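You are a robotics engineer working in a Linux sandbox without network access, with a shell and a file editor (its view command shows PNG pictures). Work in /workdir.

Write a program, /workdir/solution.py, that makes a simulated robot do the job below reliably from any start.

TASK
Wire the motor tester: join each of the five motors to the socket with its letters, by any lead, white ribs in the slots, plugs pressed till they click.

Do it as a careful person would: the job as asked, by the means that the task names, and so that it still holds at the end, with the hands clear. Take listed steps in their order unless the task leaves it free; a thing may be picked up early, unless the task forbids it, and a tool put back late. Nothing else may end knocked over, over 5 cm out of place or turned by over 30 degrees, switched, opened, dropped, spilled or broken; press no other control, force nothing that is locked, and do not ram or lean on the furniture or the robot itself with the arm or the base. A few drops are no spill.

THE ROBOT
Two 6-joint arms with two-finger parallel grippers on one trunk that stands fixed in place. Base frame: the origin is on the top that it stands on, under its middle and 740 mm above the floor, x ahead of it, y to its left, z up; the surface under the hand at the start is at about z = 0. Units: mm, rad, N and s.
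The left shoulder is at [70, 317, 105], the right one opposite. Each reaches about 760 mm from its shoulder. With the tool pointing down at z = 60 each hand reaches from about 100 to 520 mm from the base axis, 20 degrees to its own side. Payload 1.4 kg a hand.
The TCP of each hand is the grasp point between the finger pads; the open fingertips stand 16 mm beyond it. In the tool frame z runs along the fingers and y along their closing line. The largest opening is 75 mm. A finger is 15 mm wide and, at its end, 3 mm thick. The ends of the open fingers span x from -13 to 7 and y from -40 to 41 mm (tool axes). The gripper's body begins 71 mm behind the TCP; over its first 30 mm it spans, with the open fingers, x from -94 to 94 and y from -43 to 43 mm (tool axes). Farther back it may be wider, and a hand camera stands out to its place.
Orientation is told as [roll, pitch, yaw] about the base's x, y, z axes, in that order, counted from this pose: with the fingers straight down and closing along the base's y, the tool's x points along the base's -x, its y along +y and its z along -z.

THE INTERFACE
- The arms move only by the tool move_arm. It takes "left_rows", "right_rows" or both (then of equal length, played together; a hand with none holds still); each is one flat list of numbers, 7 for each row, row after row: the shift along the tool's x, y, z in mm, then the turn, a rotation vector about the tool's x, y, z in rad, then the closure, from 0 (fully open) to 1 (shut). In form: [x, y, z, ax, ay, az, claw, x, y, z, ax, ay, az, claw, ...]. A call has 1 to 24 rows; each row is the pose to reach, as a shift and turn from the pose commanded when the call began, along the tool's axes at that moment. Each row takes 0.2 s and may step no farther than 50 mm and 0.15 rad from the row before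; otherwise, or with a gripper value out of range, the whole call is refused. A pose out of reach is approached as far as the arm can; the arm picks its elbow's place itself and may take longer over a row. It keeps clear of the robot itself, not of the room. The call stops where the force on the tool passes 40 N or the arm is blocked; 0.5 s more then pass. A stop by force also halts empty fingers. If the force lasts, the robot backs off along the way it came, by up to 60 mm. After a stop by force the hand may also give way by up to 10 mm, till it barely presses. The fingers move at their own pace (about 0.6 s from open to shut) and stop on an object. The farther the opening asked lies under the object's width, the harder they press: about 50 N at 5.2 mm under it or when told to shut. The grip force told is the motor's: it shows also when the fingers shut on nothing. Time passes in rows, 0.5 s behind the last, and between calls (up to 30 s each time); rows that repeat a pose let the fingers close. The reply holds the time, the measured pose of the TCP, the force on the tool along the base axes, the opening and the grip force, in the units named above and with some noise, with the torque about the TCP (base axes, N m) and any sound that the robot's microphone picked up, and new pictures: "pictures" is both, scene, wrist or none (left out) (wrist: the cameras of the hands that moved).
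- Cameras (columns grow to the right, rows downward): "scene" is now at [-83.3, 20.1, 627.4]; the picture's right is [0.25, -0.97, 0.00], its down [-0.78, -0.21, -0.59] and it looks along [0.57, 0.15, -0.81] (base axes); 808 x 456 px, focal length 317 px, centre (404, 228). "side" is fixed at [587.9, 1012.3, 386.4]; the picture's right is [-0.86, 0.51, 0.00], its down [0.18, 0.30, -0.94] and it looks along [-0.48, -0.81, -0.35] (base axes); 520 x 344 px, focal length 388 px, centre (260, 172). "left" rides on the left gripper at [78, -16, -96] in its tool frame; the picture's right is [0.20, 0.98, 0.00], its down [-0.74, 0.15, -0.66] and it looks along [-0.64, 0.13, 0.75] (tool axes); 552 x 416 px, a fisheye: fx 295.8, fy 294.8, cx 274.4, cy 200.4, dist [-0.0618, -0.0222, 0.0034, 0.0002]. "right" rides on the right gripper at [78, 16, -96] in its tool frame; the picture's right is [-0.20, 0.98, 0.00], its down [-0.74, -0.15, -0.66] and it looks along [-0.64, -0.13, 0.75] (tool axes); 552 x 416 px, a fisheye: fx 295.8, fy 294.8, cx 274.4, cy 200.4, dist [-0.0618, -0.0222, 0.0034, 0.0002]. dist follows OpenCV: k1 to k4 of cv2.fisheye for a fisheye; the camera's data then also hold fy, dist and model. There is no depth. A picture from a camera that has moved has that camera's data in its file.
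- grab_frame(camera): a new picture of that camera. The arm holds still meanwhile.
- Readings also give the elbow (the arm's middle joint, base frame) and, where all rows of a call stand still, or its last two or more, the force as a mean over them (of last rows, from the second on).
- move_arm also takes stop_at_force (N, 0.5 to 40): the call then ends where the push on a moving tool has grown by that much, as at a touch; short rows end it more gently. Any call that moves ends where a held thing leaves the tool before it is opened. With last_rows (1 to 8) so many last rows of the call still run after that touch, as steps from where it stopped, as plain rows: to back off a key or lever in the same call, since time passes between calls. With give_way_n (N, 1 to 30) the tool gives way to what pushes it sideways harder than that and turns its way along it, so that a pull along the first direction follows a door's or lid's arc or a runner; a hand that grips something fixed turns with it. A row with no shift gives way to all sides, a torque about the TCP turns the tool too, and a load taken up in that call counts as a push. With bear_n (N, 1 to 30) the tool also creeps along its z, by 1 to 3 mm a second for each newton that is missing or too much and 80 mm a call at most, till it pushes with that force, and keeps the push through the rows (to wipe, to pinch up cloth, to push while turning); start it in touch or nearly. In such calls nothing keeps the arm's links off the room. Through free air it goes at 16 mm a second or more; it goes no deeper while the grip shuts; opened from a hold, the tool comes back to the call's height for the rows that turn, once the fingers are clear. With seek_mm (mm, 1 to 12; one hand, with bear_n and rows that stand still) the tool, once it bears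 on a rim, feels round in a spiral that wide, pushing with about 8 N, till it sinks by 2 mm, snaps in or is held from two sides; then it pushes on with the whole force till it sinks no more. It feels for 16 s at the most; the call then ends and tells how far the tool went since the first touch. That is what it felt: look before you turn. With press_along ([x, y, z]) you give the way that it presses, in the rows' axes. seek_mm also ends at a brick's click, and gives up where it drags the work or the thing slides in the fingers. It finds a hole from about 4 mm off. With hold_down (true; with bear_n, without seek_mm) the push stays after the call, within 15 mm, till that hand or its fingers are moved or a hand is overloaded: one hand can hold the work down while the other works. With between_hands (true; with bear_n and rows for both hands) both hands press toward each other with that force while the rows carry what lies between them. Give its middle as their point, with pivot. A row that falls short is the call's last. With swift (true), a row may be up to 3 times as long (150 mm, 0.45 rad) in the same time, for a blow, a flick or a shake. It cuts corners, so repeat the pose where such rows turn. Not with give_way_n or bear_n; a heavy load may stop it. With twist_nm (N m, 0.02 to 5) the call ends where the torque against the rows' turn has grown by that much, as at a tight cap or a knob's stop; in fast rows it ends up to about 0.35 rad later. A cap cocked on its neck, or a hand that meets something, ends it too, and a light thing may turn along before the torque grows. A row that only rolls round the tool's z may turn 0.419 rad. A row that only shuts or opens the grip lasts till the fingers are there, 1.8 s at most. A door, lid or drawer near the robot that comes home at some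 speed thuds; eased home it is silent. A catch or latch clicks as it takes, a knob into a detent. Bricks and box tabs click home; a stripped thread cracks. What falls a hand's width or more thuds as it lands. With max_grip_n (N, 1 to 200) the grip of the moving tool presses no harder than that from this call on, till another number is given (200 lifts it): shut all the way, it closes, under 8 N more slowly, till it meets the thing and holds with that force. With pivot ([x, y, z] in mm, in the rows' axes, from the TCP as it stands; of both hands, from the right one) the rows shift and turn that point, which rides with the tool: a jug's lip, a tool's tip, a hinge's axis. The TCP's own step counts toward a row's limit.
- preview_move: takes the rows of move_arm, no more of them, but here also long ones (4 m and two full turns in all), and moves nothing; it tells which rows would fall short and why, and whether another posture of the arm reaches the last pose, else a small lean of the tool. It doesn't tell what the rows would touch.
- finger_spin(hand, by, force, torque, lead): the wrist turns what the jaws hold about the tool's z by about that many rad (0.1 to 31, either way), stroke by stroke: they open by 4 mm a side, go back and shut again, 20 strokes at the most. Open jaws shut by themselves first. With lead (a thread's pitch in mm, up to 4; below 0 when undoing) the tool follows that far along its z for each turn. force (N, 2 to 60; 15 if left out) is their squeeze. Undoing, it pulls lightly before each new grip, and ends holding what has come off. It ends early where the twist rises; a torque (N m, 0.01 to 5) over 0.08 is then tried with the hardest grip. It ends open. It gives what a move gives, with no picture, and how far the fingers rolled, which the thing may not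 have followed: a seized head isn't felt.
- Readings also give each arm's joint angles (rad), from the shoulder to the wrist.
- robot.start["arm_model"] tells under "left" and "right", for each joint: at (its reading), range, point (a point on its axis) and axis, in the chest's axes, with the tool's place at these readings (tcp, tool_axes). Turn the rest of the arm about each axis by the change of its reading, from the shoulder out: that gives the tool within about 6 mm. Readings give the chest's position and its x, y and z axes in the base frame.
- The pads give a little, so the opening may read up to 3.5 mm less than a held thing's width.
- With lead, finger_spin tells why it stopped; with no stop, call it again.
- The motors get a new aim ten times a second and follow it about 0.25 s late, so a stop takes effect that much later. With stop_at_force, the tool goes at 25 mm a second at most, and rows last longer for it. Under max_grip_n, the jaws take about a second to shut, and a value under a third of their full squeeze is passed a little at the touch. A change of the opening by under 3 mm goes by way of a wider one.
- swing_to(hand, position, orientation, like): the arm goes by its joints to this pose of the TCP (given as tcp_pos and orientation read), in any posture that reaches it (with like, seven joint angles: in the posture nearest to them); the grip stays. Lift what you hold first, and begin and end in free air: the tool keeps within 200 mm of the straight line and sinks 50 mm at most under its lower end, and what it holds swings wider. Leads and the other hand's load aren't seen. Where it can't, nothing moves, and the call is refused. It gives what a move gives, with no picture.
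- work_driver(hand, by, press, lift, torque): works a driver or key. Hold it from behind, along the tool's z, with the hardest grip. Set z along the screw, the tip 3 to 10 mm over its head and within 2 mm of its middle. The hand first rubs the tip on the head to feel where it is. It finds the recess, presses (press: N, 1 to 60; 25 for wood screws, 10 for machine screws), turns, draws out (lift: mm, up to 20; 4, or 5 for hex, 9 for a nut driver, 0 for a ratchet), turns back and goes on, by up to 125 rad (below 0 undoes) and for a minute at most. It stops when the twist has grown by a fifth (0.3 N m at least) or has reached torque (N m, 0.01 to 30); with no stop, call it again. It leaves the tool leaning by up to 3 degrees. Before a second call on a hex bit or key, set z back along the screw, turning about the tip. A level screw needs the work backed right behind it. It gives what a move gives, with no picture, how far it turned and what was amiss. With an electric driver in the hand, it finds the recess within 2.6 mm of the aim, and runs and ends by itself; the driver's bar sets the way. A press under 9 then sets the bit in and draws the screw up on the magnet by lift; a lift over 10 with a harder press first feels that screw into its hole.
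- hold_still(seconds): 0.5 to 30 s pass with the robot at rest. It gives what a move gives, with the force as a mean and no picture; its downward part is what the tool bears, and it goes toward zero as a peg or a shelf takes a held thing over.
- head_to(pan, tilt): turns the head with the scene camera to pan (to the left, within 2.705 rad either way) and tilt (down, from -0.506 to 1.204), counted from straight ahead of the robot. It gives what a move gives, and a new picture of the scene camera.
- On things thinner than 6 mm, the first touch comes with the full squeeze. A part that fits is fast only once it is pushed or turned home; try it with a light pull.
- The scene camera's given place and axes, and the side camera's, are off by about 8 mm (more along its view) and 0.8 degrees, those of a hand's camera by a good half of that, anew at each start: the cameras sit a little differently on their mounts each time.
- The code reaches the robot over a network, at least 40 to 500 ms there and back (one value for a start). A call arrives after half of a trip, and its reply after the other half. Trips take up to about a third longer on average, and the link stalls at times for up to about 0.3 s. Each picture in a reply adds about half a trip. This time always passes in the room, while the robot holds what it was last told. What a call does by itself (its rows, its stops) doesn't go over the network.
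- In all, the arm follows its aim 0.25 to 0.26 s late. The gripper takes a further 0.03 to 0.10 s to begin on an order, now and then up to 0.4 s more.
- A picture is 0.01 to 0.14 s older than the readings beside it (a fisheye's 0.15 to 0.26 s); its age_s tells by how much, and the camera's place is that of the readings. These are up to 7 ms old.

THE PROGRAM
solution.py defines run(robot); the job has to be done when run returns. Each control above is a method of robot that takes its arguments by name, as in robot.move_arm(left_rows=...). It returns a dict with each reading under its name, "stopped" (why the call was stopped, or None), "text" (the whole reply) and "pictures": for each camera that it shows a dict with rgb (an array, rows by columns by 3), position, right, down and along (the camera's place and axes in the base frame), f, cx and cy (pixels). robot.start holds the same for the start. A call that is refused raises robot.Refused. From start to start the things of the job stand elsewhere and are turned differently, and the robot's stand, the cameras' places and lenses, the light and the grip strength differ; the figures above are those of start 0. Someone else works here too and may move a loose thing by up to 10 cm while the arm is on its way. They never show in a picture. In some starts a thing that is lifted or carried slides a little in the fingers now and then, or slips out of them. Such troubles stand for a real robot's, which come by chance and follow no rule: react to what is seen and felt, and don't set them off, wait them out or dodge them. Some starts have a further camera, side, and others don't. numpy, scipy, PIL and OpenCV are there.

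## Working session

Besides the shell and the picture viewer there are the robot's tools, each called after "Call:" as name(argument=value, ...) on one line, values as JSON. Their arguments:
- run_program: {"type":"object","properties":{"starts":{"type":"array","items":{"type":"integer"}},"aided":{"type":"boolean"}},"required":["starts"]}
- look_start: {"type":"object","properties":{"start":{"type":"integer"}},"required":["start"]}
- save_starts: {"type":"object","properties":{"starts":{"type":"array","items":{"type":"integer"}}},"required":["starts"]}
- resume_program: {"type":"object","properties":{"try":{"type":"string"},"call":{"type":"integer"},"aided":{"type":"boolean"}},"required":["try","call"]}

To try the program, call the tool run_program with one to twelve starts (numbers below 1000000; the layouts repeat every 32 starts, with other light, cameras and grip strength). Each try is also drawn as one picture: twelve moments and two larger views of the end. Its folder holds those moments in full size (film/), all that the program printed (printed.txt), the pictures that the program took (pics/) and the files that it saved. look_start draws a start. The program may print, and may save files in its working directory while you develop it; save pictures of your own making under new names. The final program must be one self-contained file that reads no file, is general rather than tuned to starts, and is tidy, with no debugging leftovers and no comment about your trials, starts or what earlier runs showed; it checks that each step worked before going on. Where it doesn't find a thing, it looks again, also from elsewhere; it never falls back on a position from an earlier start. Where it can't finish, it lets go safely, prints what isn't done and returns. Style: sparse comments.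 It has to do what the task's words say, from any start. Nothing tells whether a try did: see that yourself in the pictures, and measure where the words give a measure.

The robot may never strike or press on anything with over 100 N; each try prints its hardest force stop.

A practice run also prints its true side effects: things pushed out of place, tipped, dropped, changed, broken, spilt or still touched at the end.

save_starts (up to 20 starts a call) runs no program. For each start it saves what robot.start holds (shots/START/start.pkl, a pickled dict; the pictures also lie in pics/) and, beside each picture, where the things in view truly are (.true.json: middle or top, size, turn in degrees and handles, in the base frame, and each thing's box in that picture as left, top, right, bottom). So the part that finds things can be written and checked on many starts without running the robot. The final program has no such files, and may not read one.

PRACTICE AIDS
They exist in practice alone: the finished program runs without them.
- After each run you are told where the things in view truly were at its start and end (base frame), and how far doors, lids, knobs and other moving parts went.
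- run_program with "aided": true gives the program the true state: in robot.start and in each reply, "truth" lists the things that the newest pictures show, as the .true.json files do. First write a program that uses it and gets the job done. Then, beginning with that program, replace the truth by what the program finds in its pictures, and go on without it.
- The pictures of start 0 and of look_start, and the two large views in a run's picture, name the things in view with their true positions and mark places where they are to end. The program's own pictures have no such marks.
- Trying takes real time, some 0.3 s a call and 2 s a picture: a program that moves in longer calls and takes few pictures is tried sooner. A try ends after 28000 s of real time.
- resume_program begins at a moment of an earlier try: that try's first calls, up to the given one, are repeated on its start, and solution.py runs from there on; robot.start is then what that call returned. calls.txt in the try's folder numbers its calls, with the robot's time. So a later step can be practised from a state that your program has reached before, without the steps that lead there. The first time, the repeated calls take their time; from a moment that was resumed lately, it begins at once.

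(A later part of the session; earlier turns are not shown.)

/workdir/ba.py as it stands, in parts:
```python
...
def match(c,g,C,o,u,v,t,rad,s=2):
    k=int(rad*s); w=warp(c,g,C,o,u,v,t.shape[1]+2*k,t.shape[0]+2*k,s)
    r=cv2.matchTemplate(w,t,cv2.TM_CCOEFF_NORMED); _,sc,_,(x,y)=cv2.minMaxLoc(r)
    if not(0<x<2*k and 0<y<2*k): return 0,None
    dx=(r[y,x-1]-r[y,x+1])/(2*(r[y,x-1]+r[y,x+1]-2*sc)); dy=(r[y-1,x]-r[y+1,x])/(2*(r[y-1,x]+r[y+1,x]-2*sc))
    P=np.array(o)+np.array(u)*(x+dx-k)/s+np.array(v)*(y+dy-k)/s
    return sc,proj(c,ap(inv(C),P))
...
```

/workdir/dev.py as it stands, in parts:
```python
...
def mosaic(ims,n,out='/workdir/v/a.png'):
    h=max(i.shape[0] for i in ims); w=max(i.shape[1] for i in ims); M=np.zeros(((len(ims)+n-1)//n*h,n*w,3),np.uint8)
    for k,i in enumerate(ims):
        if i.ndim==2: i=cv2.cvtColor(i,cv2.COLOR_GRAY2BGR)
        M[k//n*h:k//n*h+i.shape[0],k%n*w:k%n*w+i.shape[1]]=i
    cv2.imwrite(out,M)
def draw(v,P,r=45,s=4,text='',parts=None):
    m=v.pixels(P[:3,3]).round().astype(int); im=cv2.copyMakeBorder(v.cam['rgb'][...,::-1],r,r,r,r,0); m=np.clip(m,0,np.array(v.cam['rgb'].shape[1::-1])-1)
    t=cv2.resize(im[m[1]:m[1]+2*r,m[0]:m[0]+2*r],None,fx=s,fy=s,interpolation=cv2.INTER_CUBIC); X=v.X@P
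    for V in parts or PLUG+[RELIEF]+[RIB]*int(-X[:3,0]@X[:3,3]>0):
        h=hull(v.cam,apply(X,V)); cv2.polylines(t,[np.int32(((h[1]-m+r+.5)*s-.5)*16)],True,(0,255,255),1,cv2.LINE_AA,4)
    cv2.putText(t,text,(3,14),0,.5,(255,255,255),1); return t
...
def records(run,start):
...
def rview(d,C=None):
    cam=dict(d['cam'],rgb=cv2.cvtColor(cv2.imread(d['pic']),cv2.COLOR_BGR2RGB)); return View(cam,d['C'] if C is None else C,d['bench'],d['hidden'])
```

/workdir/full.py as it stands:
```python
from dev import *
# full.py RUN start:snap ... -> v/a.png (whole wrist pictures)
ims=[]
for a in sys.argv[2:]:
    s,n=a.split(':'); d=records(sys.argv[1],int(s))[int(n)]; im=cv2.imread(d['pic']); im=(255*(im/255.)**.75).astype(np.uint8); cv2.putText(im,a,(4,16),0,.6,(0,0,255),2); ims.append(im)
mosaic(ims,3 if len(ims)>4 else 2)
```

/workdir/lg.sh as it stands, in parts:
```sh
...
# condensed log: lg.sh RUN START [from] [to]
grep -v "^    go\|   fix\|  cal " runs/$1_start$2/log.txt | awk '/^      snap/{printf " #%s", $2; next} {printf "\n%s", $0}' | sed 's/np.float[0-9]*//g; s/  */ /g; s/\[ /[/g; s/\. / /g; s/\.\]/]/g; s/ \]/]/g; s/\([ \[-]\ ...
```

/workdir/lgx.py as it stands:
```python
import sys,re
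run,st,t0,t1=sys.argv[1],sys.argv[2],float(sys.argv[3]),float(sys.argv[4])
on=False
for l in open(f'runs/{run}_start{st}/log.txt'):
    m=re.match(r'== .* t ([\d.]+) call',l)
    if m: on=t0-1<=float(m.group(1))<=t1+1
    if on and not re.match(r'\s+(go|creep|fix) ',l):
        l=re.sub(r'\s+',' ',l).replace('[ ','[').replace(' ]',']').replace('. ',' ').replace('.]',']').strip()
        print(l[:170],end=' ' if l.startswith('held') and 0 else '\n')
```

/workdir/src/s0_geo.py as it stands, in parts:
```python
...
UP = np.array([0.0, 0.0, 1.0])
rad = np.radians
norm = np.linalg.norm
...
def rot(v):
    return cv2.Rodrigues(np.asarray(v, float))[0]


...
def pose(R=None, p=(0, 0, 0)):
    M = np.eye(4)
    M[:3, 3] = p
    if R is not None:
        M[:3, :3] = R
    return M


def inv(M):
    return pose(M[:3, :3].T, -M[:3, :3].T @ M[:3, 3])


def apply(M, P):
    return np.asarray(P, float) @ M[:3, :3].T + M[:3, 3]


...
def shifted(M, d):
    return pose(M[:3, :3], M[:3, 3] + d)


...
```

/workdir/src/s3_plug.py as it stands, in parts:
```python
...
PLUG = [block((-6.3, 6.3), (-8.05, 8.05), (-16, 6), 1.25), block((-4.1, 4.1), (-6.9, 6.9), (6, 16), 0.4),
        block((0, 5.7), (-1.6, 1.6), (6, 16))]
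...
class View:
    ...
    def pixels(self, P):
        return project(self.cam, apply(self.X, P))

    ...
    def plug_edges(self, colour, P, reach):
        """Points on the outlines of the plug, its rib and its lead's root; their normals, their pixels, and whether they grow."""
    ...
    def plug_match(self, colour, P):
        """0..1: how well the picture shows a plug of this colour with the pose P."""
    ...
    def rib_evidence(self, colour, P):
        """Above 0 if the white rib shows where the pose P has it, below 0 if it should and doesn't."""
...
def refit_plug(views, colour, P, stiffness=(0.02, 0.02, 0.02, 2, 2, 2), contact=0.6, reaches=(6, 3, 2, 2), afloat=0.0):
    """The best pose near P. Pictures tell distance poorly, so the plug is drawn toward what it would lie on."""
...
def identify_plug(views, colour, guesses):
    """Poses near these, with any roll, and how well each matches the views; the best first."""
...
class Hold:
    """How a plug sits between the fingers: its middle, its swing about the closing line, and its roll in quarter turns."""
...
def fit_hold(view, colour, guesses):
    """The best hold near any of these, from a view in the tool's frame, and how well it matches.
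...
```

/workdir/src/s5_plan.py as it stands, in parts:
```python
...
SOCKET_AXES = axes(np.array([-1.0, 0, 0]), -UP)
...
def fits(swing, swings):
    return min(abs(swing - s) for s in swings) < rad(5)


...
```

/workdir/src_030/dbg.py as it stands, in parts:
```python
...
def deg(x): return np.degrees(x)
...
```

View /workdir/v/a.png

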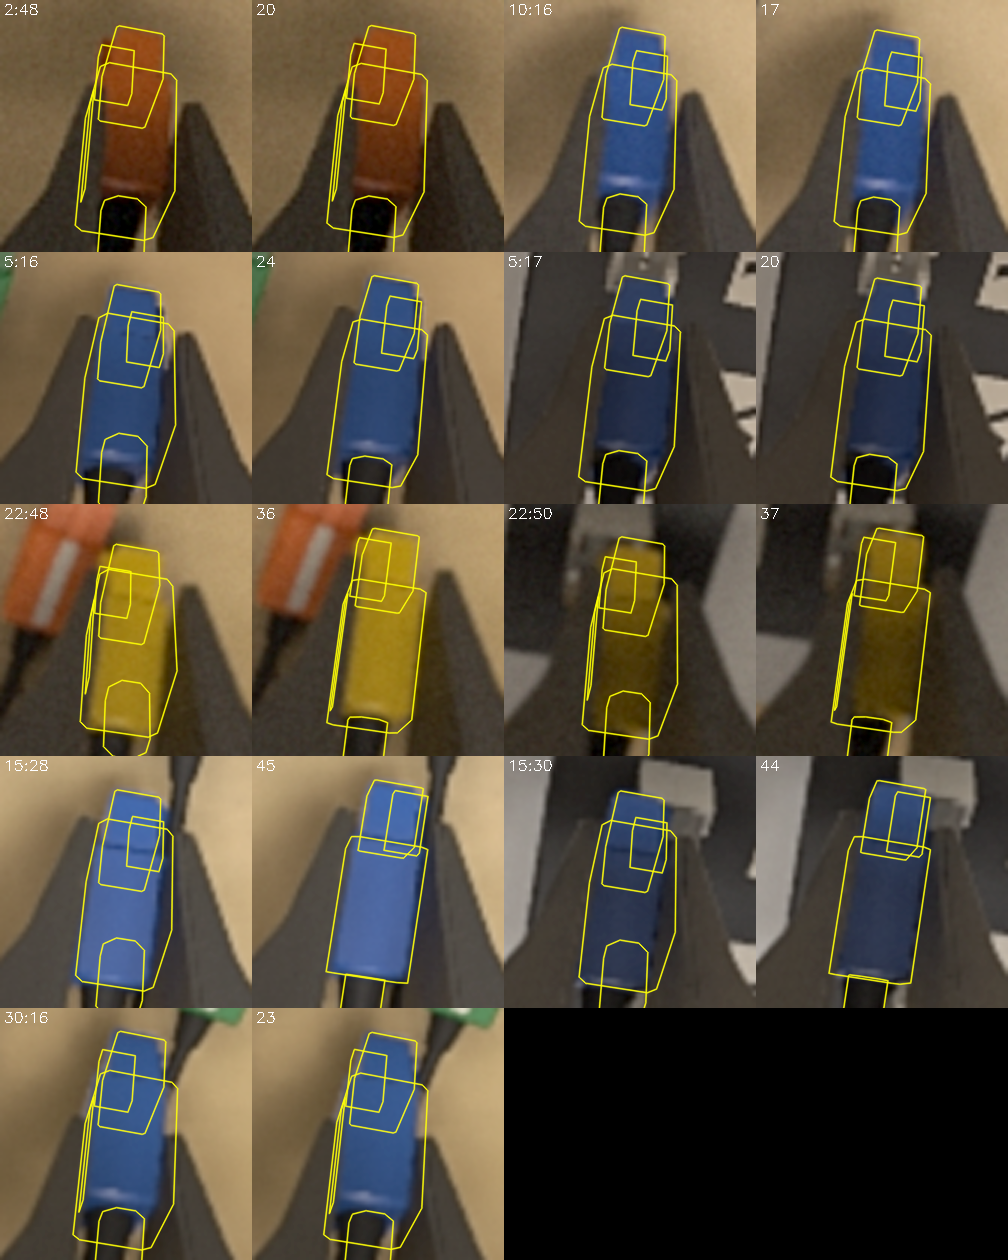

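```bash
cd /workdir; cat > t63.py <<'E'
import re,glob,sys,numpy as np
num=lambda s:[float(x) for x in re.findall(r'-?\d+\.?\d*',s)]
rows=[]
for f in sorted(sum([glob.glob(f'runs/{r}_start*/log.txt') for r in sys.argv[1:]],[])):
    L=[l for l in open(f) if not re.match(r'\s+(go|creep|fix|snap) ',l)]
    for i,l in enumerate(L):
        if l.startswith('  pivot'):
            h=L[i-1]; m=re.search(r'held \[(.*?)\] (-?\d+) (\d) ([\d.]+) w ([\d.]+) ([\d.]+)',h)
            if not m: continue
            out=f"{f[5:16].split('/')[0]:12s} s{m[2]:>3} r{m[3]} w{m[5]} F{m[6]:>4} T{re.search(r'T\[(.*?)\]',h)[1] if 'T[' in h else ''}"
            for k in L[i+1:i+12]:
                if k.startswith('  first'): n=num(k); t=re.search(r'T\[(.*?)\]',k); out+=f" | push {n[0]:.1f} lag {n[2]:.0f},{n[3]:.0f} T{t[1] if t else ''}"
                if k.startswith('  push'): out+=' +'
                if k.startswith('  held'):
                    m2=re.search(r'held \[(.*?)\] (-?\d+) (\d) ([\d.]+) w ([\d.]+) ([\d.]+)',k); t=re.search(r'T\[(.*?)\]',k)
                    out+=f" | s{m2[2]} m{m2[4]} F{m2[6]} T{t[1] if t else ''}"; break
            rows.append((int(m[3])%2,float(m[6]),re.sub(r' +',' ',out.replace('. ',' '))))
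for r in sorted(rows):
    if r[0] or r[1]>8.5: print(r[2])
E
python3 t63.py 035 034 033
```

```text
035_start6 s 70 r1 w12.2 F 3.5 T14 0 14 | push 3.4 lag -1,-4 T 21 5 -16 | s14 m0.88 F3.8 T-8 -1 22.
035_start28 s 70 r3 w12.2 F 3.8 T12 0 16 | push 3.7 lag 0,-6 T-2 -2 28 | s19 m0.86 F4.8 T-6 0 19.
035_start3 s 75 r1 w12.2 F 3.9 T14 0 15 | push 3.7 lag -0,-4 T 21 4 -16 | s7 m0.9 F7.6 T-5 -2 19.
035_start30 s100 r3 w12.6 F 4.5 T19 -1 7 | push 4.2 lag 2,1 T 2 -1 26 | s20 m0.87 F7.8 T 1 -2 24.
035_start10 s 70 r1 w12.2 F 5.4 T15 0 16 | push 4.8 lag -0,-5 T 21 2 -17 | s15 m0.89 F6.1 T-7 -1 23.
035_start22 s 65 r1 w11.9 F 5.4 T14 0 19 | push 4.8 lag -2,-4 T 22 4 -15 | s19 m0.88 F5.6 T-6 -1 26.
035_start0 s 85 r1 w12.1 F 6.4 T16 -0 8 | push 5.5 lag -0,-5 T 0 -0 27 | s6 m0.88 F6.8 T-6 -1 21.
035_start2 s100 r1 w12.2 F 6.6 T15 -0 6 | push 5.6 lag 10,0 T 3 -2 17 + | s17 m0.88 F7.1 T-8 -1 20.
035_start28 s 85 r1 w11.9 F 6.6 T14 0 17 | push 5.6 lag -2,2 T 20 7 -10 | s14 m0.9 F4.9 T-9 -1 20.
035_start3 s 95 r3 w11.9 F 6.9 T16 -1 16 | push 5.8 lag 1,-5 T 19 -5 -17 | s16 m0.85 F4.9 T-8 1 19.
035_start2 s 17 r1 w12.2 F 7.1 T-8 -1 20 | push 6.0 lag -3,1 T-13 -2 20 | s15 m0.88 F6.5 T-8 -1 20.
035_start5 s 70 r1 w12.0 F 7.4 T13 0 16 | push 6.2 lag 0,-9 T 21 6 -20 | s5 m0.78 F5.5 T-9 -2 21.
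035_start5 s 70 r3 w12.0 F 7.5 T15 -0 17 | push 6.2 lag 2,-6 T 20 -4 -17 | s15 m0.87 F6.0 T-6 0 23.
035_start2 s 75 r3 w11.9 F 8.0 T16 2 15 | push 6.6 lag 1,-8 T 19 -2 -20 | s18 m0.88 F5.4 T-3 -1 26.
035_start22 s 70 r3 w12.2 F 9.0 T13 -1 13 | push 7.3 lag 1,-9 T-6 -0 24 | s2 m0.68 F4.9 T-9 0 21.
035_start15 s100 r1 w11.8 F18.4 T16 0 9 | push 10.8 lag -0,-8 T-4 -1 28 | s5 m0.72 F5.4 T-10 -2 20.
```

```bash
cd /workdir; cat > t64.py <<'E'
from dev import *
def hold_of(P):
    s=np.arctan2(P[0,2],P[2,2]); R=rot([0,-s,0])@P[:3,:3]; return Hold(P[:3,3],s,int(round(np.arctan2(R[1,0],R[0,0])/(np.pi/2)))%4)
for run,sts in (('035',(2,10,0,6,14,3,5,22,15,28,30)),):
  for st in sts:
    out=''; last=-9; n=0
    for d in records(run,st):
        if not d['text'].startswith('held') or not d['truth']: continue
        h=hold_of(d['P'])
        if h.roll%2==0: continue
        if d['n']-last>1: n=0; out+='\n  '
        last=d['n']; n+=1
        if n>6: continue
        v=rview(d); ms=[fit_hold(v,d['colour'],[Hold(h.middle,h.swing,r)])[1] for r in (1,3)]
        out+=f" r{h.roll}s{deg(h.swing):.0f}:{100*(ms[0]-ms[1]):+.1f}"
    print(st,out)
E
python3 t64.py
```

```text
2 
   r1s100:+1.9 r1s17:+0.1 r1s15:-0.1 r1s14:+0.7 r1s14:+0.3 r1s15:+0.5
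   r3s75:+0.3 r3s18:-0.1 r3s18:-0.4 r3s20:-0.7 r3s19:-1.4
10 
   r1s70:+2.5 r1s15:+1.6 r1s15:+1.5 r1s15:+1.5 r1s17:+0.7 r1s17:-0.3
0 
   r1s85:+4.3 r1s6:+0.4 r1s6:+0.4 r1s6:+0.3 r1s5:-0.1 r1s6:+0.6
6 
   r1s70:+2.4 r1s14:+1.1 r1s14:+1.3 r1s14:+0.8 r1s18:+0.2 r1s16:+1.4
14 
3 
   r1s75:+3.0 r1s7:+0.6 r1s7:+0.5 r1s8:+0.4 r1s8:+0.4
   r3s95:-2.0 r3s16:-0.7 r3s15:+0.1 r3s18:-0.1 r3s16:+0.0
5 
   r1s70:+5.7 r1s5:-0.1 r1s17:+0.9 r1s19:+1.3 r1s20:+1.4
   r3s70:-1.2 r3s15:+0.6 r3s15:-0.5 r3s15:-0.3 r3s15:-1.2
22 
   r1s65:+4.4 r1s19:+1.1 r1s18:+1.4 r1s16:+0.7 r1s19:+1.5 r1s20:+0.7
   r3s70:+0.7 r3s2:-0.5 r3s3:-0.1 r3s10:+0.1 r3s8:-0.6 r3s7:-0.9
15 
   r1s100:+1.6 r1s5:+0.4 r1s6:-0.3 r1s6:+0.1 r1s5:-0.2 r1s6:+0.9
28 
   r1s85:+1.3 r1s14:+1.4 r1s14:+1.3 r1s15:+1.3 r1s14:+0.8 r1s15:+1.4
   r3s70:+0.5 r3s19:-0.1 r3s17:-0.8 r3s15:-0.9 r3s13:-0.5 r3s14:-0.3
30 
   r3s100:+5.2 r3s20:+1.8 r3s21:+2.3 r3s22:+1.0 r3s26:+2.6 r3s26:+1.9
```

```bash
cd /workdir; for a in "6 84 108" "15 82 101" "0 97 118"; do set -- $a; echo "## $1"; python3 lgx.py 035 $1 $2 $3 | sed 's/<\[55 140[^>]*>//; s/np.float[0-9]*//g' | tr '\n' '|' | sed 's/|snap/ #/g' | tr '|' '\n' | cut -c1-150; done
```

```text
## 6
== ('red', ('motor', 3), ('box', 1), 1) [('motor', 0)] t 84.1 call 30
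plug [0.6 269.8 8.9] nose [-0.8 0.6 -0] rib [0.5 0.8 0.3] 0.88 [(0.49)] <[1 270 10] y-153 t81>  # 10
plug [0.7 270.3 9.7] nose [-0.8 0.5 -0.1] rib [0.5 0.8 0.3] 0.87 [0.0, (0.5)] <[1 270 10] y-153 t81>  # 11
grasp 0.89 65 1 True
near [-0.2 271.4 9.5] [-0.9 0.5 -0.1] [0.5 0.8 0.3] 0.86 gap -0.0 <[1 270 10] y-153 t81>  # 12
near [-0.1 271.5 9.4] [-0.9 0.5 -0] [0.5 0.8 0.3] 0.91 gap 0.0 <[1 270 10] y-153 t81>  # 13
down [-2.8 0.2 9.9] [13.1 0 15.3] 65 axis [-0.3 0.2 -0.9] [0.8, -1.3, 4.8] <[2 269 14] y-131 t83> 
skew 10
!! something is in the way of the hand
== ('red', ('motor', 3), ('box', 1), 1) [('motor', 0)] t 108.1 call 39
plug [3 273.8 11.4] nose [-0.8 0.6 0.1] rib [0.6 0.8 0.3] 0.92 [(0.45)] <[4 272 10] y-123 t90>  # 14
grasp 1.6 90 1 True
near [4.7 272.9 9] [-0.8 0.5 0] [0.5 0.8 0.3] 0.87 gap -0.7 <[4 272 10] y-123 t90>  # 15
near [6.3 272 9.4] [-0.8 0.6 -0] [0.5 0.8 0.3] 0.87 gap -0.1 <[4 273 10] y-123 t90>  # 16
down [-3.2 -2 12] [16.3 -0 9.2] 90 axis [0.1 0.2 -1] [-0.2, -1.8, 11.8] <[4 273 9] y-124 t90> 
skew 10
!! something is in the way of the hand
## 15
== ('blue', ('motor', 3), ('box', 1), 1) [('motor', 0)] t 82.0 call 30
plug [-16.7 254.9 10.1] nose [-0.9 0.4 -0] rib [0.4 0.8 0.5] 0.91 [(0.5)] <[-19 258 16] y-126 t83>  # 10
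grasp 1.76 100 1 True
near [-13.6 258 9.9] [-0.9 0.4 -0.1] [0.3 0.8 0.4] 0.86 gap 0.1 <[-19 258 16] y-126 t83>  # 11
near [-12 263.2 9.8] [-0.9 0.5 -0.1] [0.4 0.8 0.4] 0.94 gap 0.0 <[-17 260 17] y-123 t87>  # 12
near [-13.9 263 9.9] [-0.9 0.5 -0.1] [0.4 0.8 0.3] 0.93 gap -0.0 <[-17 260 17] y-122 t87>  # 13
down [-4.5 -5.7 11.7] [15.3 -0 10.8] 80 axis [0 0.2 -1] [1.4, -7.9, 22.8] <[-18 261 17] y-121 t86> 
skew 10
!! something is in the way of the hand
== ('blue', ('motor', 3), ('box', 1), 1) [('motor', 0)] t 101.5 call 39
plug [-18.4 260.9 14.5] nose [-0.9 0.2 -0.5] rib [0 0.9 0.4] 0.83 [(0.5)] <[-19 262 17] y-122 t86>  # 14
grasp 0.81 65 1 True
near [-14.6 265.1 11.4] [-0.8 0.5 -0.2] [0.3 0.8 0.6] 0.9 gap 0.1 <[-19 262 17] y-122 t86>  # 15
near [-13.8 265.8 11.6] [-0.8 0.6 -0.2] [0.4 0.7 0.6] 0.91 gap 0.3 <[-19 262 17] y-122 t86>  # 16
down [-0.5 -3.4 12.7] [14.7 -0 12] 75 axis [0.1 0.4 -0.9] [-0.6, -9.5, 17.9] <[-19 264 16] y-122 t85> 
skew 20
!! something is in the way of the hand
## 0
== ('red', ('motor', 3), ('box', 1), 1) [('motor', 0)] t 97.3 call 36
plug [-47.1 246.1 9.6] nose [-0.9 0.3 -0.1] rib [0.3 0.9 0.3] 0.87 [(0.5)] <[-47 246 11] y-134 t80>  # 11
grasp 0.92 100 1 True
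near [-45.8 246 9.3] [-1 0.3 -0] [0.3 0.9 0.3] 0.89 gap -0.1 <[-47 246 11] y-134 t80>  # 12
near [-45.3 246.4 9.3] [-1 0.3 -0] [0.2 0.9 0.3] 0.89 gap -0.1 <[-47 246 11] y-134 t80>  # 13
down [-1.9 -1.1 1.5] [16.8 -0 7.6] 100 axis [0.2 0.1 -1] [-3.2, -1.6, 6.7] <[-47 246 10] y-135 t80> 
skew 0
stalled 22.3
!! the fingers closed to 22.4 mm
== ('red', ('motor', 3), ('box', 1), 1) [('motor', 0)] t 118.4 call 47
plug [-44.1 246.8 9.3] nose [-0.9 0.4 -0] rib [0.3 0.9 0.4] 0.9 [(0.5)] <[-44 247 11] y-130 t81>  # 14
grasp 1.58 100 1 True
near [-43 246.3 9.2] [-0.9 0.3 -0] [0.3 0.9 0.3] 0.87 gap -0.1 <[-44 247 11] y-130 t81>  # 15
near [-42.8 246.5 9.2] [-0.9 0.3 -0] [0.3 0.9 0.3] 0.89 gap 0.0 <[-44 247 11] y-130 t81>  # 16
down [2.7 2.3 2] [16.8 -0 6.8] 100 axis [0.2 0 -1] [0.0, 1.1, 5.3] <[-41 242 11] y-138 t77> 
skew -10
short 10.440511226957902 stopped in row 2 (left hand): the held thing left the tool; the commanded pose is now the measured one [-27.2 245.1 22.2]
!! stopped in row 2 (left hand): the held thing left the tool; the commanded pose is now the measured one
```

```bash
cd /workdir; python3 full.py 035 6:10 6:13 15:10 15:13 0:11 0:13
```

```text
(no output)
```

View /workdir/v/a.png

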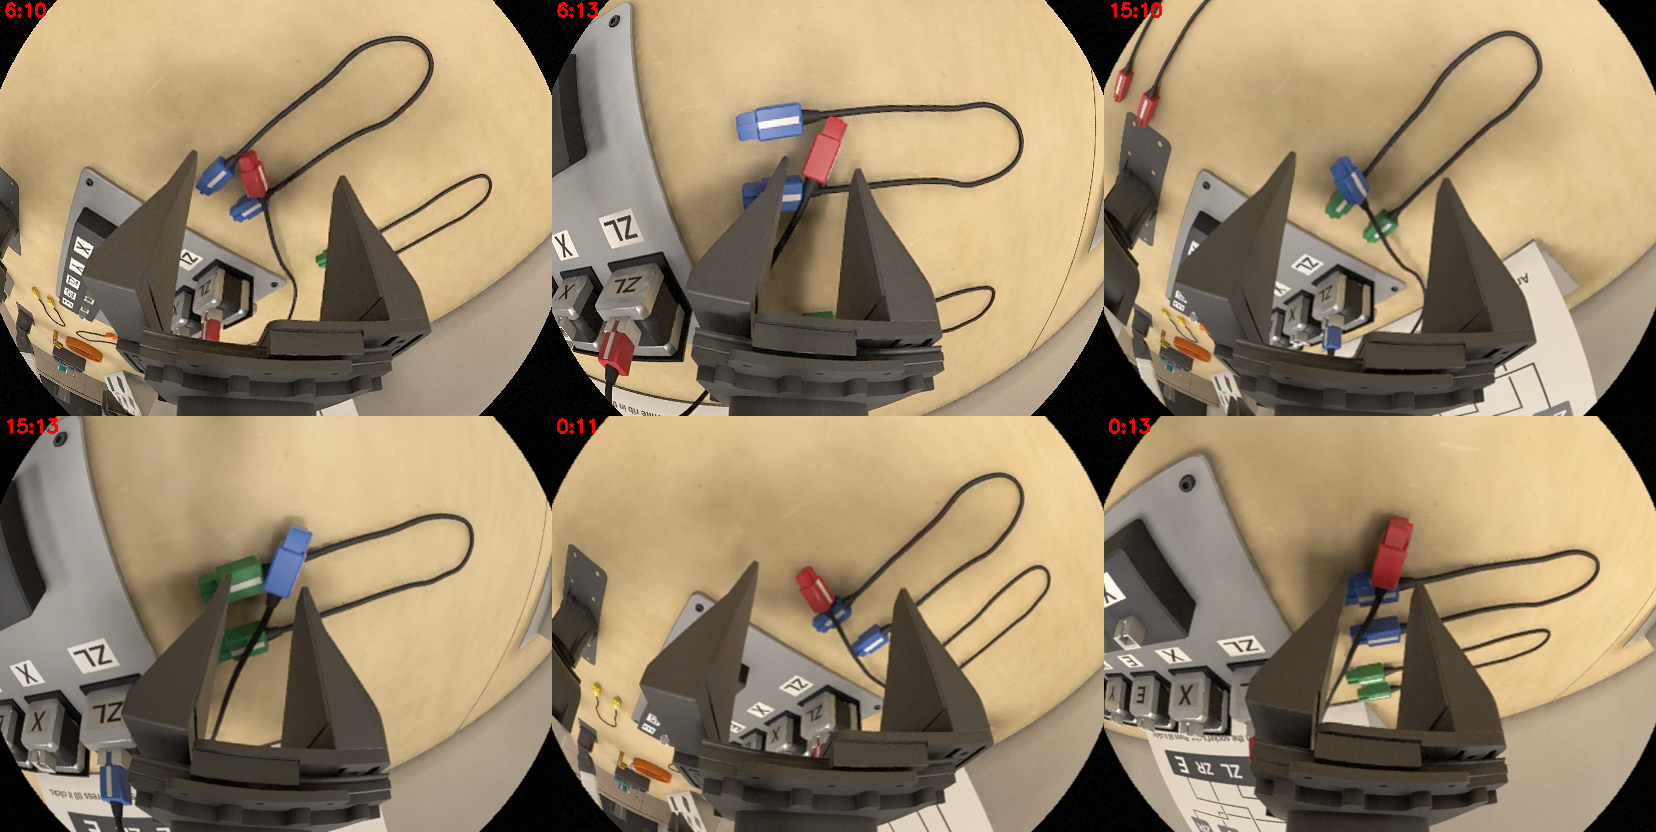

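```bash
cd /workdir; for a in "10 99 99" "28 82 82"; do set -- $a; echo "## $1"; python3 lgx.py 035 $1 $2 $3 | sed 's/<\[55 1[34][^>]*>//; s/np.float[0-9]*//g' | tr '\n' '|' | sed 's/|snap/ #/g' | tr '|' '\n' | cut -c1-150 | sed -n '/tamp/,$p' | grep -v "^felt" | sed 's/ w [0-9.]* [0-9.]*//; s/ T\[[^]]*\]//' | tr '\n' ';' ; echo; done
```

```text
## 10
tamp [-2.8 0.1 5.5];tamp [-2.8 0.1 1.7];held [-6 0.3 20.4] 15 1 0.89 <[42 263 47] y-89 t32> <[56 140 70] y-90 t3> # 16;held [-6.2 0.5 21.1] 15 1 0.91 <[-55 50 72] y-89 t8> <[56 140 70] y-89 t3> # 17;held [-5.5 0.4 20.5] 15 1 0.92 <[-49 50 58] y-90 t7> <[56 140 70] y-89 t3> # 18;held [-7.8 0.6 23.8] 17 1 0.93 <[-54 50 60] y-89 t7> <[56 140 70] y-89 t3> # 19;miss [0.8 1.2 1.4] None;held [-8.1 0.5 24.2] 17 1 0.93 <[-54 48 61] y-89 t5> <[56 140 70] y-89 t3> # 20;miss [0.4 -0.2 2.8] None;light 1.8 [0.7, -0.5, 7.5];pressed False [0.6 -0.3 -1.8] [0.7, -0.5, 7.5] <[-54 49 57] y-89 t5> <[56 140 70] y-89 t3>;held [-7.7 0.7 23.9] 16 1 0.92 <[-54 48 74] y-90 t5> <[56 140 70] y-89 t3> # 21;held [-7.8 0.6 23.9] 16 1 0.93 <[-48 49 58] y-90 t6> <[56 140 70] y-89 t3> # 22;held [-7.7 0.8 23.9] 17 1 0.93 <[-55 50 60] y-89 t6> <[56 140 70] y-89 t3> # 23;miss [-0.7 1.6 1.1] [0 1 0];held [-7.8 0.7 23.8] 16 1 0.93 <[-54 48 61] y-89 t5> <[56 140 70] y-89 t3> # 24;miss [0.4 -0.7 2.4] [0 1 0];light 1.3 [0.6, 0.1, 3.6];pressed False [1.9 -1.1 -1.3] [0.6, 0.1, 3.6] <[-53 48 57] y-89 t5> <[56 140 70] y-89 t3>;held [-7.7 0.6 23.6] 16 1 0.92 <[-56 49 74] y-90 t6> <[56 140 70] y-89 t3> # 25;held [-7.8 0.5 23.8] 17 1 0.93 <[-49 48 58] y-90 t6> <[56 140 70] y-89 t3> # 26;held [-7.8 0.4 23.9] 16 1 0.93 <[-55 49 62] y-89 t5> <[56 140 70] y-89 t3> # 27;miss [0.1 0.3 3.4] [0 -1 0];light 3.8 [0.8, -2.6, 5.0];HEARD snap call 77;pressed True [-0.9 -0.2 -10.9] [0.5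, -0.2, 17.0] <[-55 51 49] y-90 t4> <[56 140 70] y-89 t3>;rise ('box', 1) [-0.4 -0.1 2.3] 0.82 <[-55 51 49] y-90 t3> <[56 140 70] y-89 t3> # 28;
## 28
tamp [-1.4 -0.9 3.6];tamp [-1.6 -1 -0.2];held [-8.9 0.8 20.3] 14 1 0.9 <[45 264 49] y-91 t35> <[56 140 70] y-90 t3> # 14;held [-8.8 0.5 20.4] 14 1 0.91 <[-57 48 72] y-90 t4> <[56 140 70] y-90 t3> # 15;held [-8.7 0.3 20.3] 15 1 0.92 <[-48 47 58] y-90 t4> <[56 140 70] y-90 t3> # 16;held [-8.6 -0.1 20.4] 14 1 0.92 <[-55 48 61] y-90 t4> <[56 140 70] y-90 t3> # 17;miss [0.3 -0.4 2.5] None;light 1.4 [1.7, -0.4, 8.8];pressed False [1.2 -0.5 -1.4] [1.7, -0.4, 8.8] <[-54 48 57] y-90 t4> <[56 140 70] y-90 t3>;held [-9 0.4 20.9] 15 1 0.91 <[-56 49 74] y-90 t4> <[56 140 70] y-90 t3> # 18;held [-8.9 0.3 20.9] 16 1 0.92 <[-49 49 58] y-90 t4> <[56 140 70] y-90 t3> # 19;held [-8.5 0 20.3] 14 1 0.92 <[-56 50 59] y-89 t3> <[56 140 70] y-90 t3> # 20;miss [-0.4 1.5 1] [0 1 0];held [-7.4 0.5 19.7] 16 1 0.92 <[-55 48 59] y-90 t4> <[56 140 70] y-90 t3> # 21;miss [0.1 -1.7 0.7] [0 1 0];held [-8.7 0.7 20.6] 15 1 0.92 <[-54 49 61] y-89 t3> <[56 140 70] y-90 t3> # 22;miss [0.5 0.2 3] [0 1 0];light 0.6 [1.0, 0.6, 4.3];pressed False [3.6 -0.9 -0.6] [1.0, 0.6, 4.3] <[-52 48 58] y-89 t3> <[56 140 70] y-90 t3>;held [-8.1 0.5 20.2] 15 1 0.92 <[-55 49 74] y-90 t3> <[56 140 70] y-90 t3> # 23;held [-8.5 0.2 20.4] 15 1 0.93 <[-49 48 58] y-90 t3> <[56 140 70] y-90 t3> # 24;held [-7.5 0.1 19.9] 16 1 0.93 <[-56 48 59] y-90 t4> <[56 140 70] y-90 t3> # 25;miss [-0.5 -0.9 0.1] [0 -1 0];light 1.6 [1.3, -1.9, 5.0];pressed False [-0.4 -0.9 -1.6] [1.3, -1.9, 5.0] <[-56 48 58] y-90 t4> <[56 140 70] y-90 t3>;held [-8.3 0.4 20.7] 16 1 0.92 <[-55 48 75] y-90 t3> <[56 140 70] y-90 t2> # 26;held [-8.5 0.2 20.8] 16 1 0.92 <[-50 48 58] y-90 t2>  # 27;held [-8 0.5 20.1] 16 1 0.92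 <[-56 49 61] y-90 t2>  # 28;miss [-0.9 0.3 2.9] [0.9 0 0];light 0.5 [1.3, 0.2, 6.9];pressed False [-2.6 0.5 -0.5] [1.3, 0.2, 6.9] <[-58 50 58] y-90 t2> ;held [-7.7 0.3 19.9] 16 1 0.91 <[-55 49 74] y-90 t3>  # 29;held [-7.9 0.3 20] 15 1 0.92 <[-50 50 58] y-90 t3>  # 30;held [-8 0.5 20.1] 15 1 0.92 <[-57 50 60] y-90 t3>  # 31;miss [-2.4 0.5 1.7] [-0.9 0 0];held [-8.2 0.2 20] 14 1 0.92 <[-54 49 59] y-90 t3>  # 32;miss [1.2 0.4 1.5] [-0.9 0 0];held [-7.9 0.9 19.7] 15 1 0.91 <[-53 49 62] y-90 t4>  # 33;miss [1.9 -0.7 4.1] [-0.9 0 0];held [-7.9 0.6 19.8] 15 1 0.93 <[-54 49 61] y-90 t4>  # 34;miss [0.7 -0.3 2.8] [-0.9 0 0];light 3.5 [0.3, -0.9, 5.4];HEARD snap call 83;pressed True [-0.4 1.3 -10.3] [0.5, -1.5, 18.1] <[-55 51 49] y-90 t4> ;rise ('box', 1) [0.2 -0 1.7] 0.8 <[-55 51 49] y-90 t3>  # 35;
```

```bash
cd /workdir; cat > t65.py <<'E'
import re,glob,sys,numpy as np
np.set_printoptions(precision=1,suppress=True)
num=lambda s:[float(x) for x in re.findall(r'-?\d+\.?\d*',s)]
res={}
for f in sorted(sum([glob.glob(f'runs/{r}_start*/log.txt') for r in sys.argv[1:]],[])):
    L=[l for l in open(f) if not re.match(r'\s+(go|creep|fix|snap) ',l)]
    cur=[]
    for i,l in enumerate(L):
        if l.startswith('=='): cur=[]
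        if l.startswith('  miss'):
            h=L[i-1]; m=re.search(r'held \[(.*?)\] (-?\d+) (\d) ([\d.]+)',h); T=[num(t) for t in re.findall(r'<(.*?)>',h)]
            cur.append((int(m[3]),float(m[2]),np.array(num(l)[:3]),T))
        if l.startswith('  rise') and cur and 'pressed True' in L[i-1]:
            s=re.search(r"\('(\w+)', (\d)\)",l); k=int(s[2]); S=np.array([55,70*(2-k),68.9] if s[1]=='motor' else [-55,50*(2-k),47.8])
            TT=[num(t) for t in re.findall(r'<(.*?)>',l)]
            if not TT: continue
            seat=min(TT,key=lambda t:np.linalg.norm(t[:3]-S))
            e=[]
            for roll,sw,miss,T in cur:
                if not T: continue
                t=min(T,key=lambda t:np.linalg.norm(t[:3]-S)); e.append(np.r_[np.array(t[:3])-[S[0],S[1],S[2]+10]-miss,t[4],sw,np.array(seat[:3])-S])
            if e: res.setdefault((s[1],k,cur[0][0]),[]).append(np.mean(e,0))
            if e and cur[0][0]%2: print(f[5:17],s[1],k,cur[0][0],np.mean(e,0),len(e))
for k,v in sorted(res.items()): print(k,len(v),np.mean(v,0),np.std(v,0)[:3])
E
python3 t65.py 035 034 033 032 031
```

```text
035_start0/l box 1 1 [ 0.4 -0.7  0.4  4.   5.5  0.   0.   1.2] 2
035_start10/ box 1 1 [ 0.4 -1.4  0.8  5.6 16.6  0.   1.   1.2] 5
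035_start2/l box 1 1 [ 0.7 -0.2  0.6  8.  15.3  0.   1.   1.2] 3
035_start2/l box 4 3 [-0.1  1.3  1.1  7.  19.   0.  -1.   1.2] 1
035_start22/ box 1 1 [ 0.5 -0.8  0.4  9.5 19.5  0.   1.   1.2] 2
035_start28/ box 1 1 [-0.  -1.   0.4  3.4 15.   0.   1.   1.2] 10
035_start28/ box 4 3 [-0.1  0.5  0.7  7.  13.5  0.   0.   1.2] 2
035_start3/l box 1 1 [ 0.9 -1.4  0.5  3.   8.   0.   0.   0.2] 1
035_start3/l box 4 3 [-0.3  0.4 -0.2  2.  16.   0.   0.   0.2] 1
035_start5/l box 1 1 [ 0.3 -0.8  0.7  8.  20.   0.   1.   1.2] 1
035_start5/l box 4 3 [ 0.3  0.1  1.   7.  15.   0.  -1.   1.2] 1
035_start6/l box 1 1 [-0.3 -0.8  1.   3.  17.   0.   0.   0.2] 2
('box', 1, 0) 1 [ 0.1 -0.2  0.5  2.5 -7.5  0.   0.   0.2] [0. 0. 0.]
('box', 1, 1) 8 [ 0.4 -0.9  0.6  5.6 14.6  0.   0.6  1. ] [0.4 0.4 0.2]
('box', 4, 3) 4 [-0.1  0.6  0.6  5.8 15.9  0.  -0.5  1. ] [0.2 0.4 0.5]
('motor', 0, 0) 20 [-0.2 -0.1  0.2  3.8  2.9  0.2  0.   0.4] [0.4 0.3 0.4]
('motor', 2, 0) 4 [-0.  -0.   0.   2.5  4.   0.   0.   0.1] [0.2 0.4 0.2]
('motor', 3, 0) 9 [-0.3 -0.3  0.2  2.9  0.7  0.1  0.   0.3] [0.3 0.5 0.2]
('motor', 4, 0) 9 [ 0.1 -0.3  0.2  4.3 15.   0.4  0.   0.4] [0.3 0.1 0.2]
```

```bash
cd /workdir; cat > t66.py <<'E'
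from dev import *
def hold_of(P):
    s=np.arctan2(P[0,2],P[2,2]); R=rot([0,-s,0])@P[:3,:3]; return Hold(P[:3,3],s,int(round(np.arctan2(R[1,0],R[0,0])/(np.pi/2)))%4)
ims=[]
for st,n in [(10,20),(28,17),(5,19),(22,19),(10,3),(28,3),(5,3),(22,3)]:
    d=records('035',st)[n]; v=rview(d); P=d['P']; print(d['text'])
    if n>5:
        c,yaw,tilt=min(d['truth'],key=lambda t:norm(t[0]-d['tool'][:3,3]))
        P=inv(d['seen'])@pose(rot([-rad(tilt),0,0])@SOCKET_AXES,c)
    a=draw(v,shifted(P,0*UP),r=44,s=5,text=f'{st}:{n}',parts=None if n>5 else [PLUG[1]]); ims.append((255*(a/255.)**.6).astype(np.uint8))
mosaic(ims,4)
E
python3 t66.py
```

```text
held 0.93
held 0.92
held 0.95
held 0.85
near 0.92
near 0.90
near 0.93
near 0.89
```

View /workdir/v/a.png

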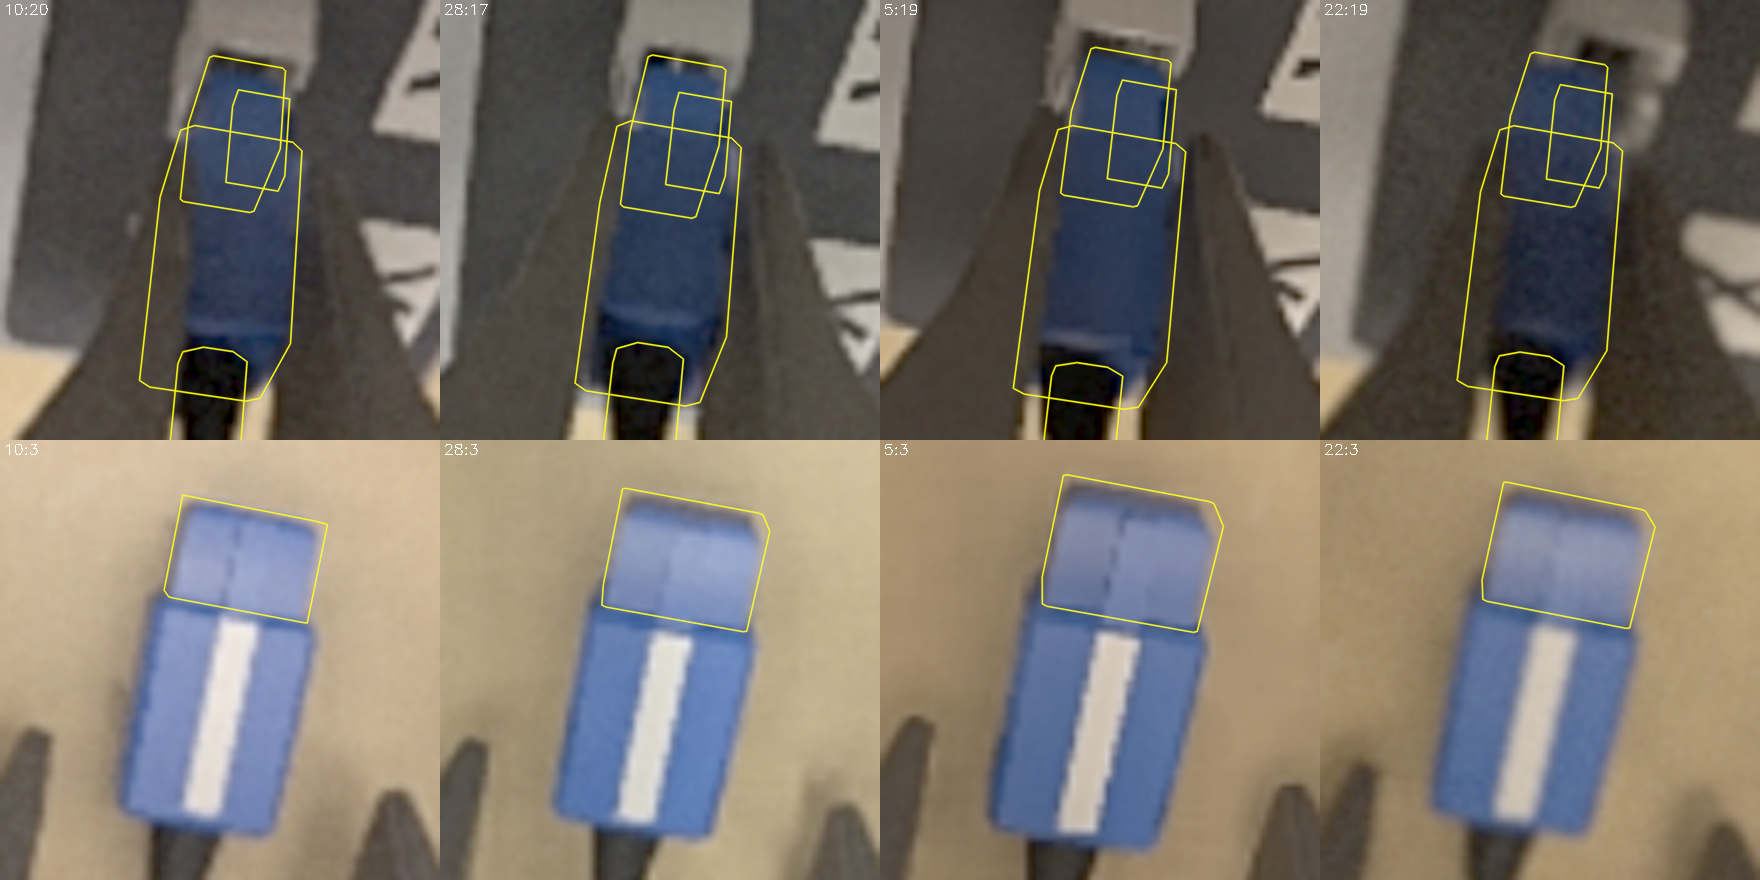

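```bash
cd /workdir; grep -n "def block" -A8 src/s*.py; grep -n "def outline" -A22 src/s*.py | cut -d- -f3- ; cat > t67.py <<'E'
from dev import *
import dev
def hold_of(P):
    s=np.arctan2(P[0,2],P[2,2]); R=rot([0,-s,0])@P[:3,:3]; return Hold(P[:3,3],s,int(round(np.arctan2(R[1,0],R[0,0])/(np.pi/2)))%4)
res={}
for st in (2,10,0,6,14,3,5,22,15,28,30):
    for d in records('035',st):
        if not d['text'].startswith(('near','held')) or float(d['text'].split()[1])<0.8: continue
        v=rview(d); P=d['P']
        if d['text'].startswith('held'):
            h=hold_of(P); kind=f'held r{h.roll%2} '+('up' if h.swing<0.5 else 'flat')
            if np.random.rand()>0.35 and kind=='held r0 up': continue
            P,_=refit_plug([v],d['colour'],P,(0.5,0.5,0.5,30,30,30),0.0,(3,2))
        else: kind='near '+('r0' if P[2,0]>.8 else 'odd')
        e=v.plug_edges(d['colour'],P,3); e=e[e[:,7]>0]
        r=((e[:,5:7]-v.pixels(apply(P,e[:,:3])))*e[:,3:5]).sum(1)*norm(P[:3,3]-v.C[:3,3])/v.cam['f']
        for p,x in zip(e[:,:3],r):
            c='tip' if p[2]>15.9 else 'nose2' if p[2]>12 else 'nose1' if p[2]>6.1 else 'shoulder' if p[2]>5.9 else 'tail' if p[2]<-15.9 else 'body'
            if c=='tip': c+=' key' if p[0]>4.2 else ' far' if p[0]<-3.6 else ' top' if p[0]>3.6 else ' side'
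            res.setdefault(kind,{}).setdefault(c,[]).append(x)
for k,r in sorted(res.items()): print(k,{c:(round(float(np.median(x)),2),len(x)) for c,x in sorted(r.items())})
E
python3 t67.py
```

```text
src/s1_vis.py:79:def block(x, y, z, bevel=0.0):
src/s1_vis.py-80-    P = [[a, b, c] for c in z for a, b in
src/s1_vis.py-81-         [(x[0] + bevel, y[0]), (x[1] - bevel, y[0]), (x[1], y[0] + bevel), (x[1], y[1] - bevel),
src/s1_vis.py-82-          (x[1] - bevel, y[1]), (x[0] + bevel, y[1]), (x[0], y[1] - bevel), (x[0], y[0] + bevel)]]
src/s1_vis.py-83-    return np.array(P, float)
src/s1_vis.py-84-
src/s1_vis.py-85-
src/s1_vis.py:39:def outline(cam, X, parts, hidden=(), step=2.0):
    """Points (part's frame) on the joint outline of convex parts, and their outward normals in the picture."""
    hulls = [hull(cam, apply(X, V)) for V in parts]
    points, normals = [np.zeros((0, 3))], [np.zeros((0, 2))]
    for k, (V, (i, _, n, length)) in enumerate(zip(parts, hulls)):
        for a, b, nn, l in zip(V[i], V[np.roll(i, -1)], n, length):
            if l < 3:
                continue
            m = max(1, int((l - 2) / step))
            t = (1 + (l - 2) * (np.arange(m) + 0.5) / m) / l
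            P = a + t[:, None] * (b - a)
            U = project(cam, apply(X, P))
            keep = np.ones(m, bool)
            for j, h in enumerate(hulls):
                if j != k:
                    keep &= outside(h, U + nn * 1.5) > 0.8
            for h in hidden:
                keep &= outside(h, U - nn) > 0.5
            points.append(P[keep])
            normals.append(np.tile(nn, (keep.sum(), 1)))
    return np.concatenate(points), np.concatenate(normals)

def find_edges(image, like, U, N, reach):
held r0 flat {'body': (0.03, 768), 'nose1': (-0.34, 169), 'nose2': (-0.41, 156), 'shoulder': (-0.2, 73), 'tail': (-0.17, 319), 'tip far': (-0.14, 254), 'tip key': (-0.03, 4), 'tip side': (-0.88, 43), 'tip top': (-0.08, 26)}
held r0 up {'body': (-0.17, 746), 'nose1': (-0.14, 39), 'nose2': (-0.06, 145), 'shoulder': (-0.34, 167), 'tail': (-0.41, 570), 'tip key': (0.17, 91), 'tip side': (-0.3, 181), 'tip top': (-0.19, 393)}
held r1 flat {'body': (-0.18, 598), 'nose1': (-0.08, 134), 'nose2': (-0.14, 123), 'shoulder': (-0.35, 49), 'tail': (-0.3, 182), 'tip far': (-0.05, 16), 'tip key': (0.3, 15), 'tip side': (-0.16, 120), 'tip top': (0.32, 17)}
held r1 up {'body': (-0.23, 1513), 'nose1': (0.24, 132), 'nose2': (0.14, 342), 'shoulder': (-0.23, 132), 'tail': (-0.42, 636), 'tip far': (0.04, 335), 'tip key': (0.31, 45), 'tip side': (-0.05, 532), 'tip top': (0.35, 56)}
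near odd {'body': (-0.14, 1672), 'nose1': (0.02, 333), 'nose2': (-0.05, 277), 'shoulder': (-0.35, 153), 'tail': (-0.2, 551), 'tip far': (0.06, 55), 'tip key': (-0.09, 43), 'tip side': (-0.26, 330), 'tip top': (-0.25, 26)}
near r0 {'body': (-0.12, 1446), 'nose1': (-0.53, 298), 'nose2': (-0.63, 256), 'shoulder': (-0.38, 111), 'tail': (-0.3, 639), 'tip far': (-0.37, 463), 'tip key': (-0.19, 1), 'tip side': (-0.97, 81), 'tip top': (-0.18, 10)}
```

```bash
cd /workdir; cp -r src src_035; cat > t68.py <<'E'
from dev import *
R=records('035',30); ds=R[10:13]; views=[rview(d) for d in ds][::-1]
for k in (1,0):
    vs=views[k:]; fits=identify_plug(vs,'blue',[ds[1]['P']])
    for P,m in fits[:4]: print(k,P[:3,0],round(m,3),[round(float(v.rib_evidence('blue',P)),2) for v in vs],[round(v.plug_match('blue',P),2) for v in vs])
mosaic([draw(v,ds[1]['P'],r=40,s=4) for v in views[::-1]],3)
E
python3 t68.py
```

```text
1 [ 0.6  0.8 -0. ] 0.803 [0.38, 0.0] [np.float64(0.74), np.float64(0.8)]
1 [-0.6 -0.8  0. ] 0.774 [0.0, 0.0] [np.float64(0.76), np.float64(0.79)]
1 [-0.1 -0.3 -1. ] 0.722 [0.0, 0.0] [np.float64(0.72), np.float64(0.72)]
1 [ 0.4  0.4 -0.8] 0.709 [0.0, 0.0] [np.float64(0.75), np.float64(0.68)]
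0 [-0.7 -0.8  0. ] 0.738 [0.0, 0.0, 0.0] [np.float64(0.68), np.float64(0.72), np.float64(0.77)]
0 [ 0.6  0.8 -0. ] 0.73 [-0.44, 0.5, 0.0] [np.float64(0.66), np.float64(0.68), np.float64(0.72)]
0 [-0.1 -0.3 -1. ] 0.691 [0.0, 0.0, 0.0] [np.float64(0.64), np.float64(0.71), np.float64(0.71)]
0 [ 0.4  0.4 -0.8] 0.68 [0.0, 0.0, 0.0] [np.float64(0.69), np.float64(0.69), np.float64(0.63)]
```

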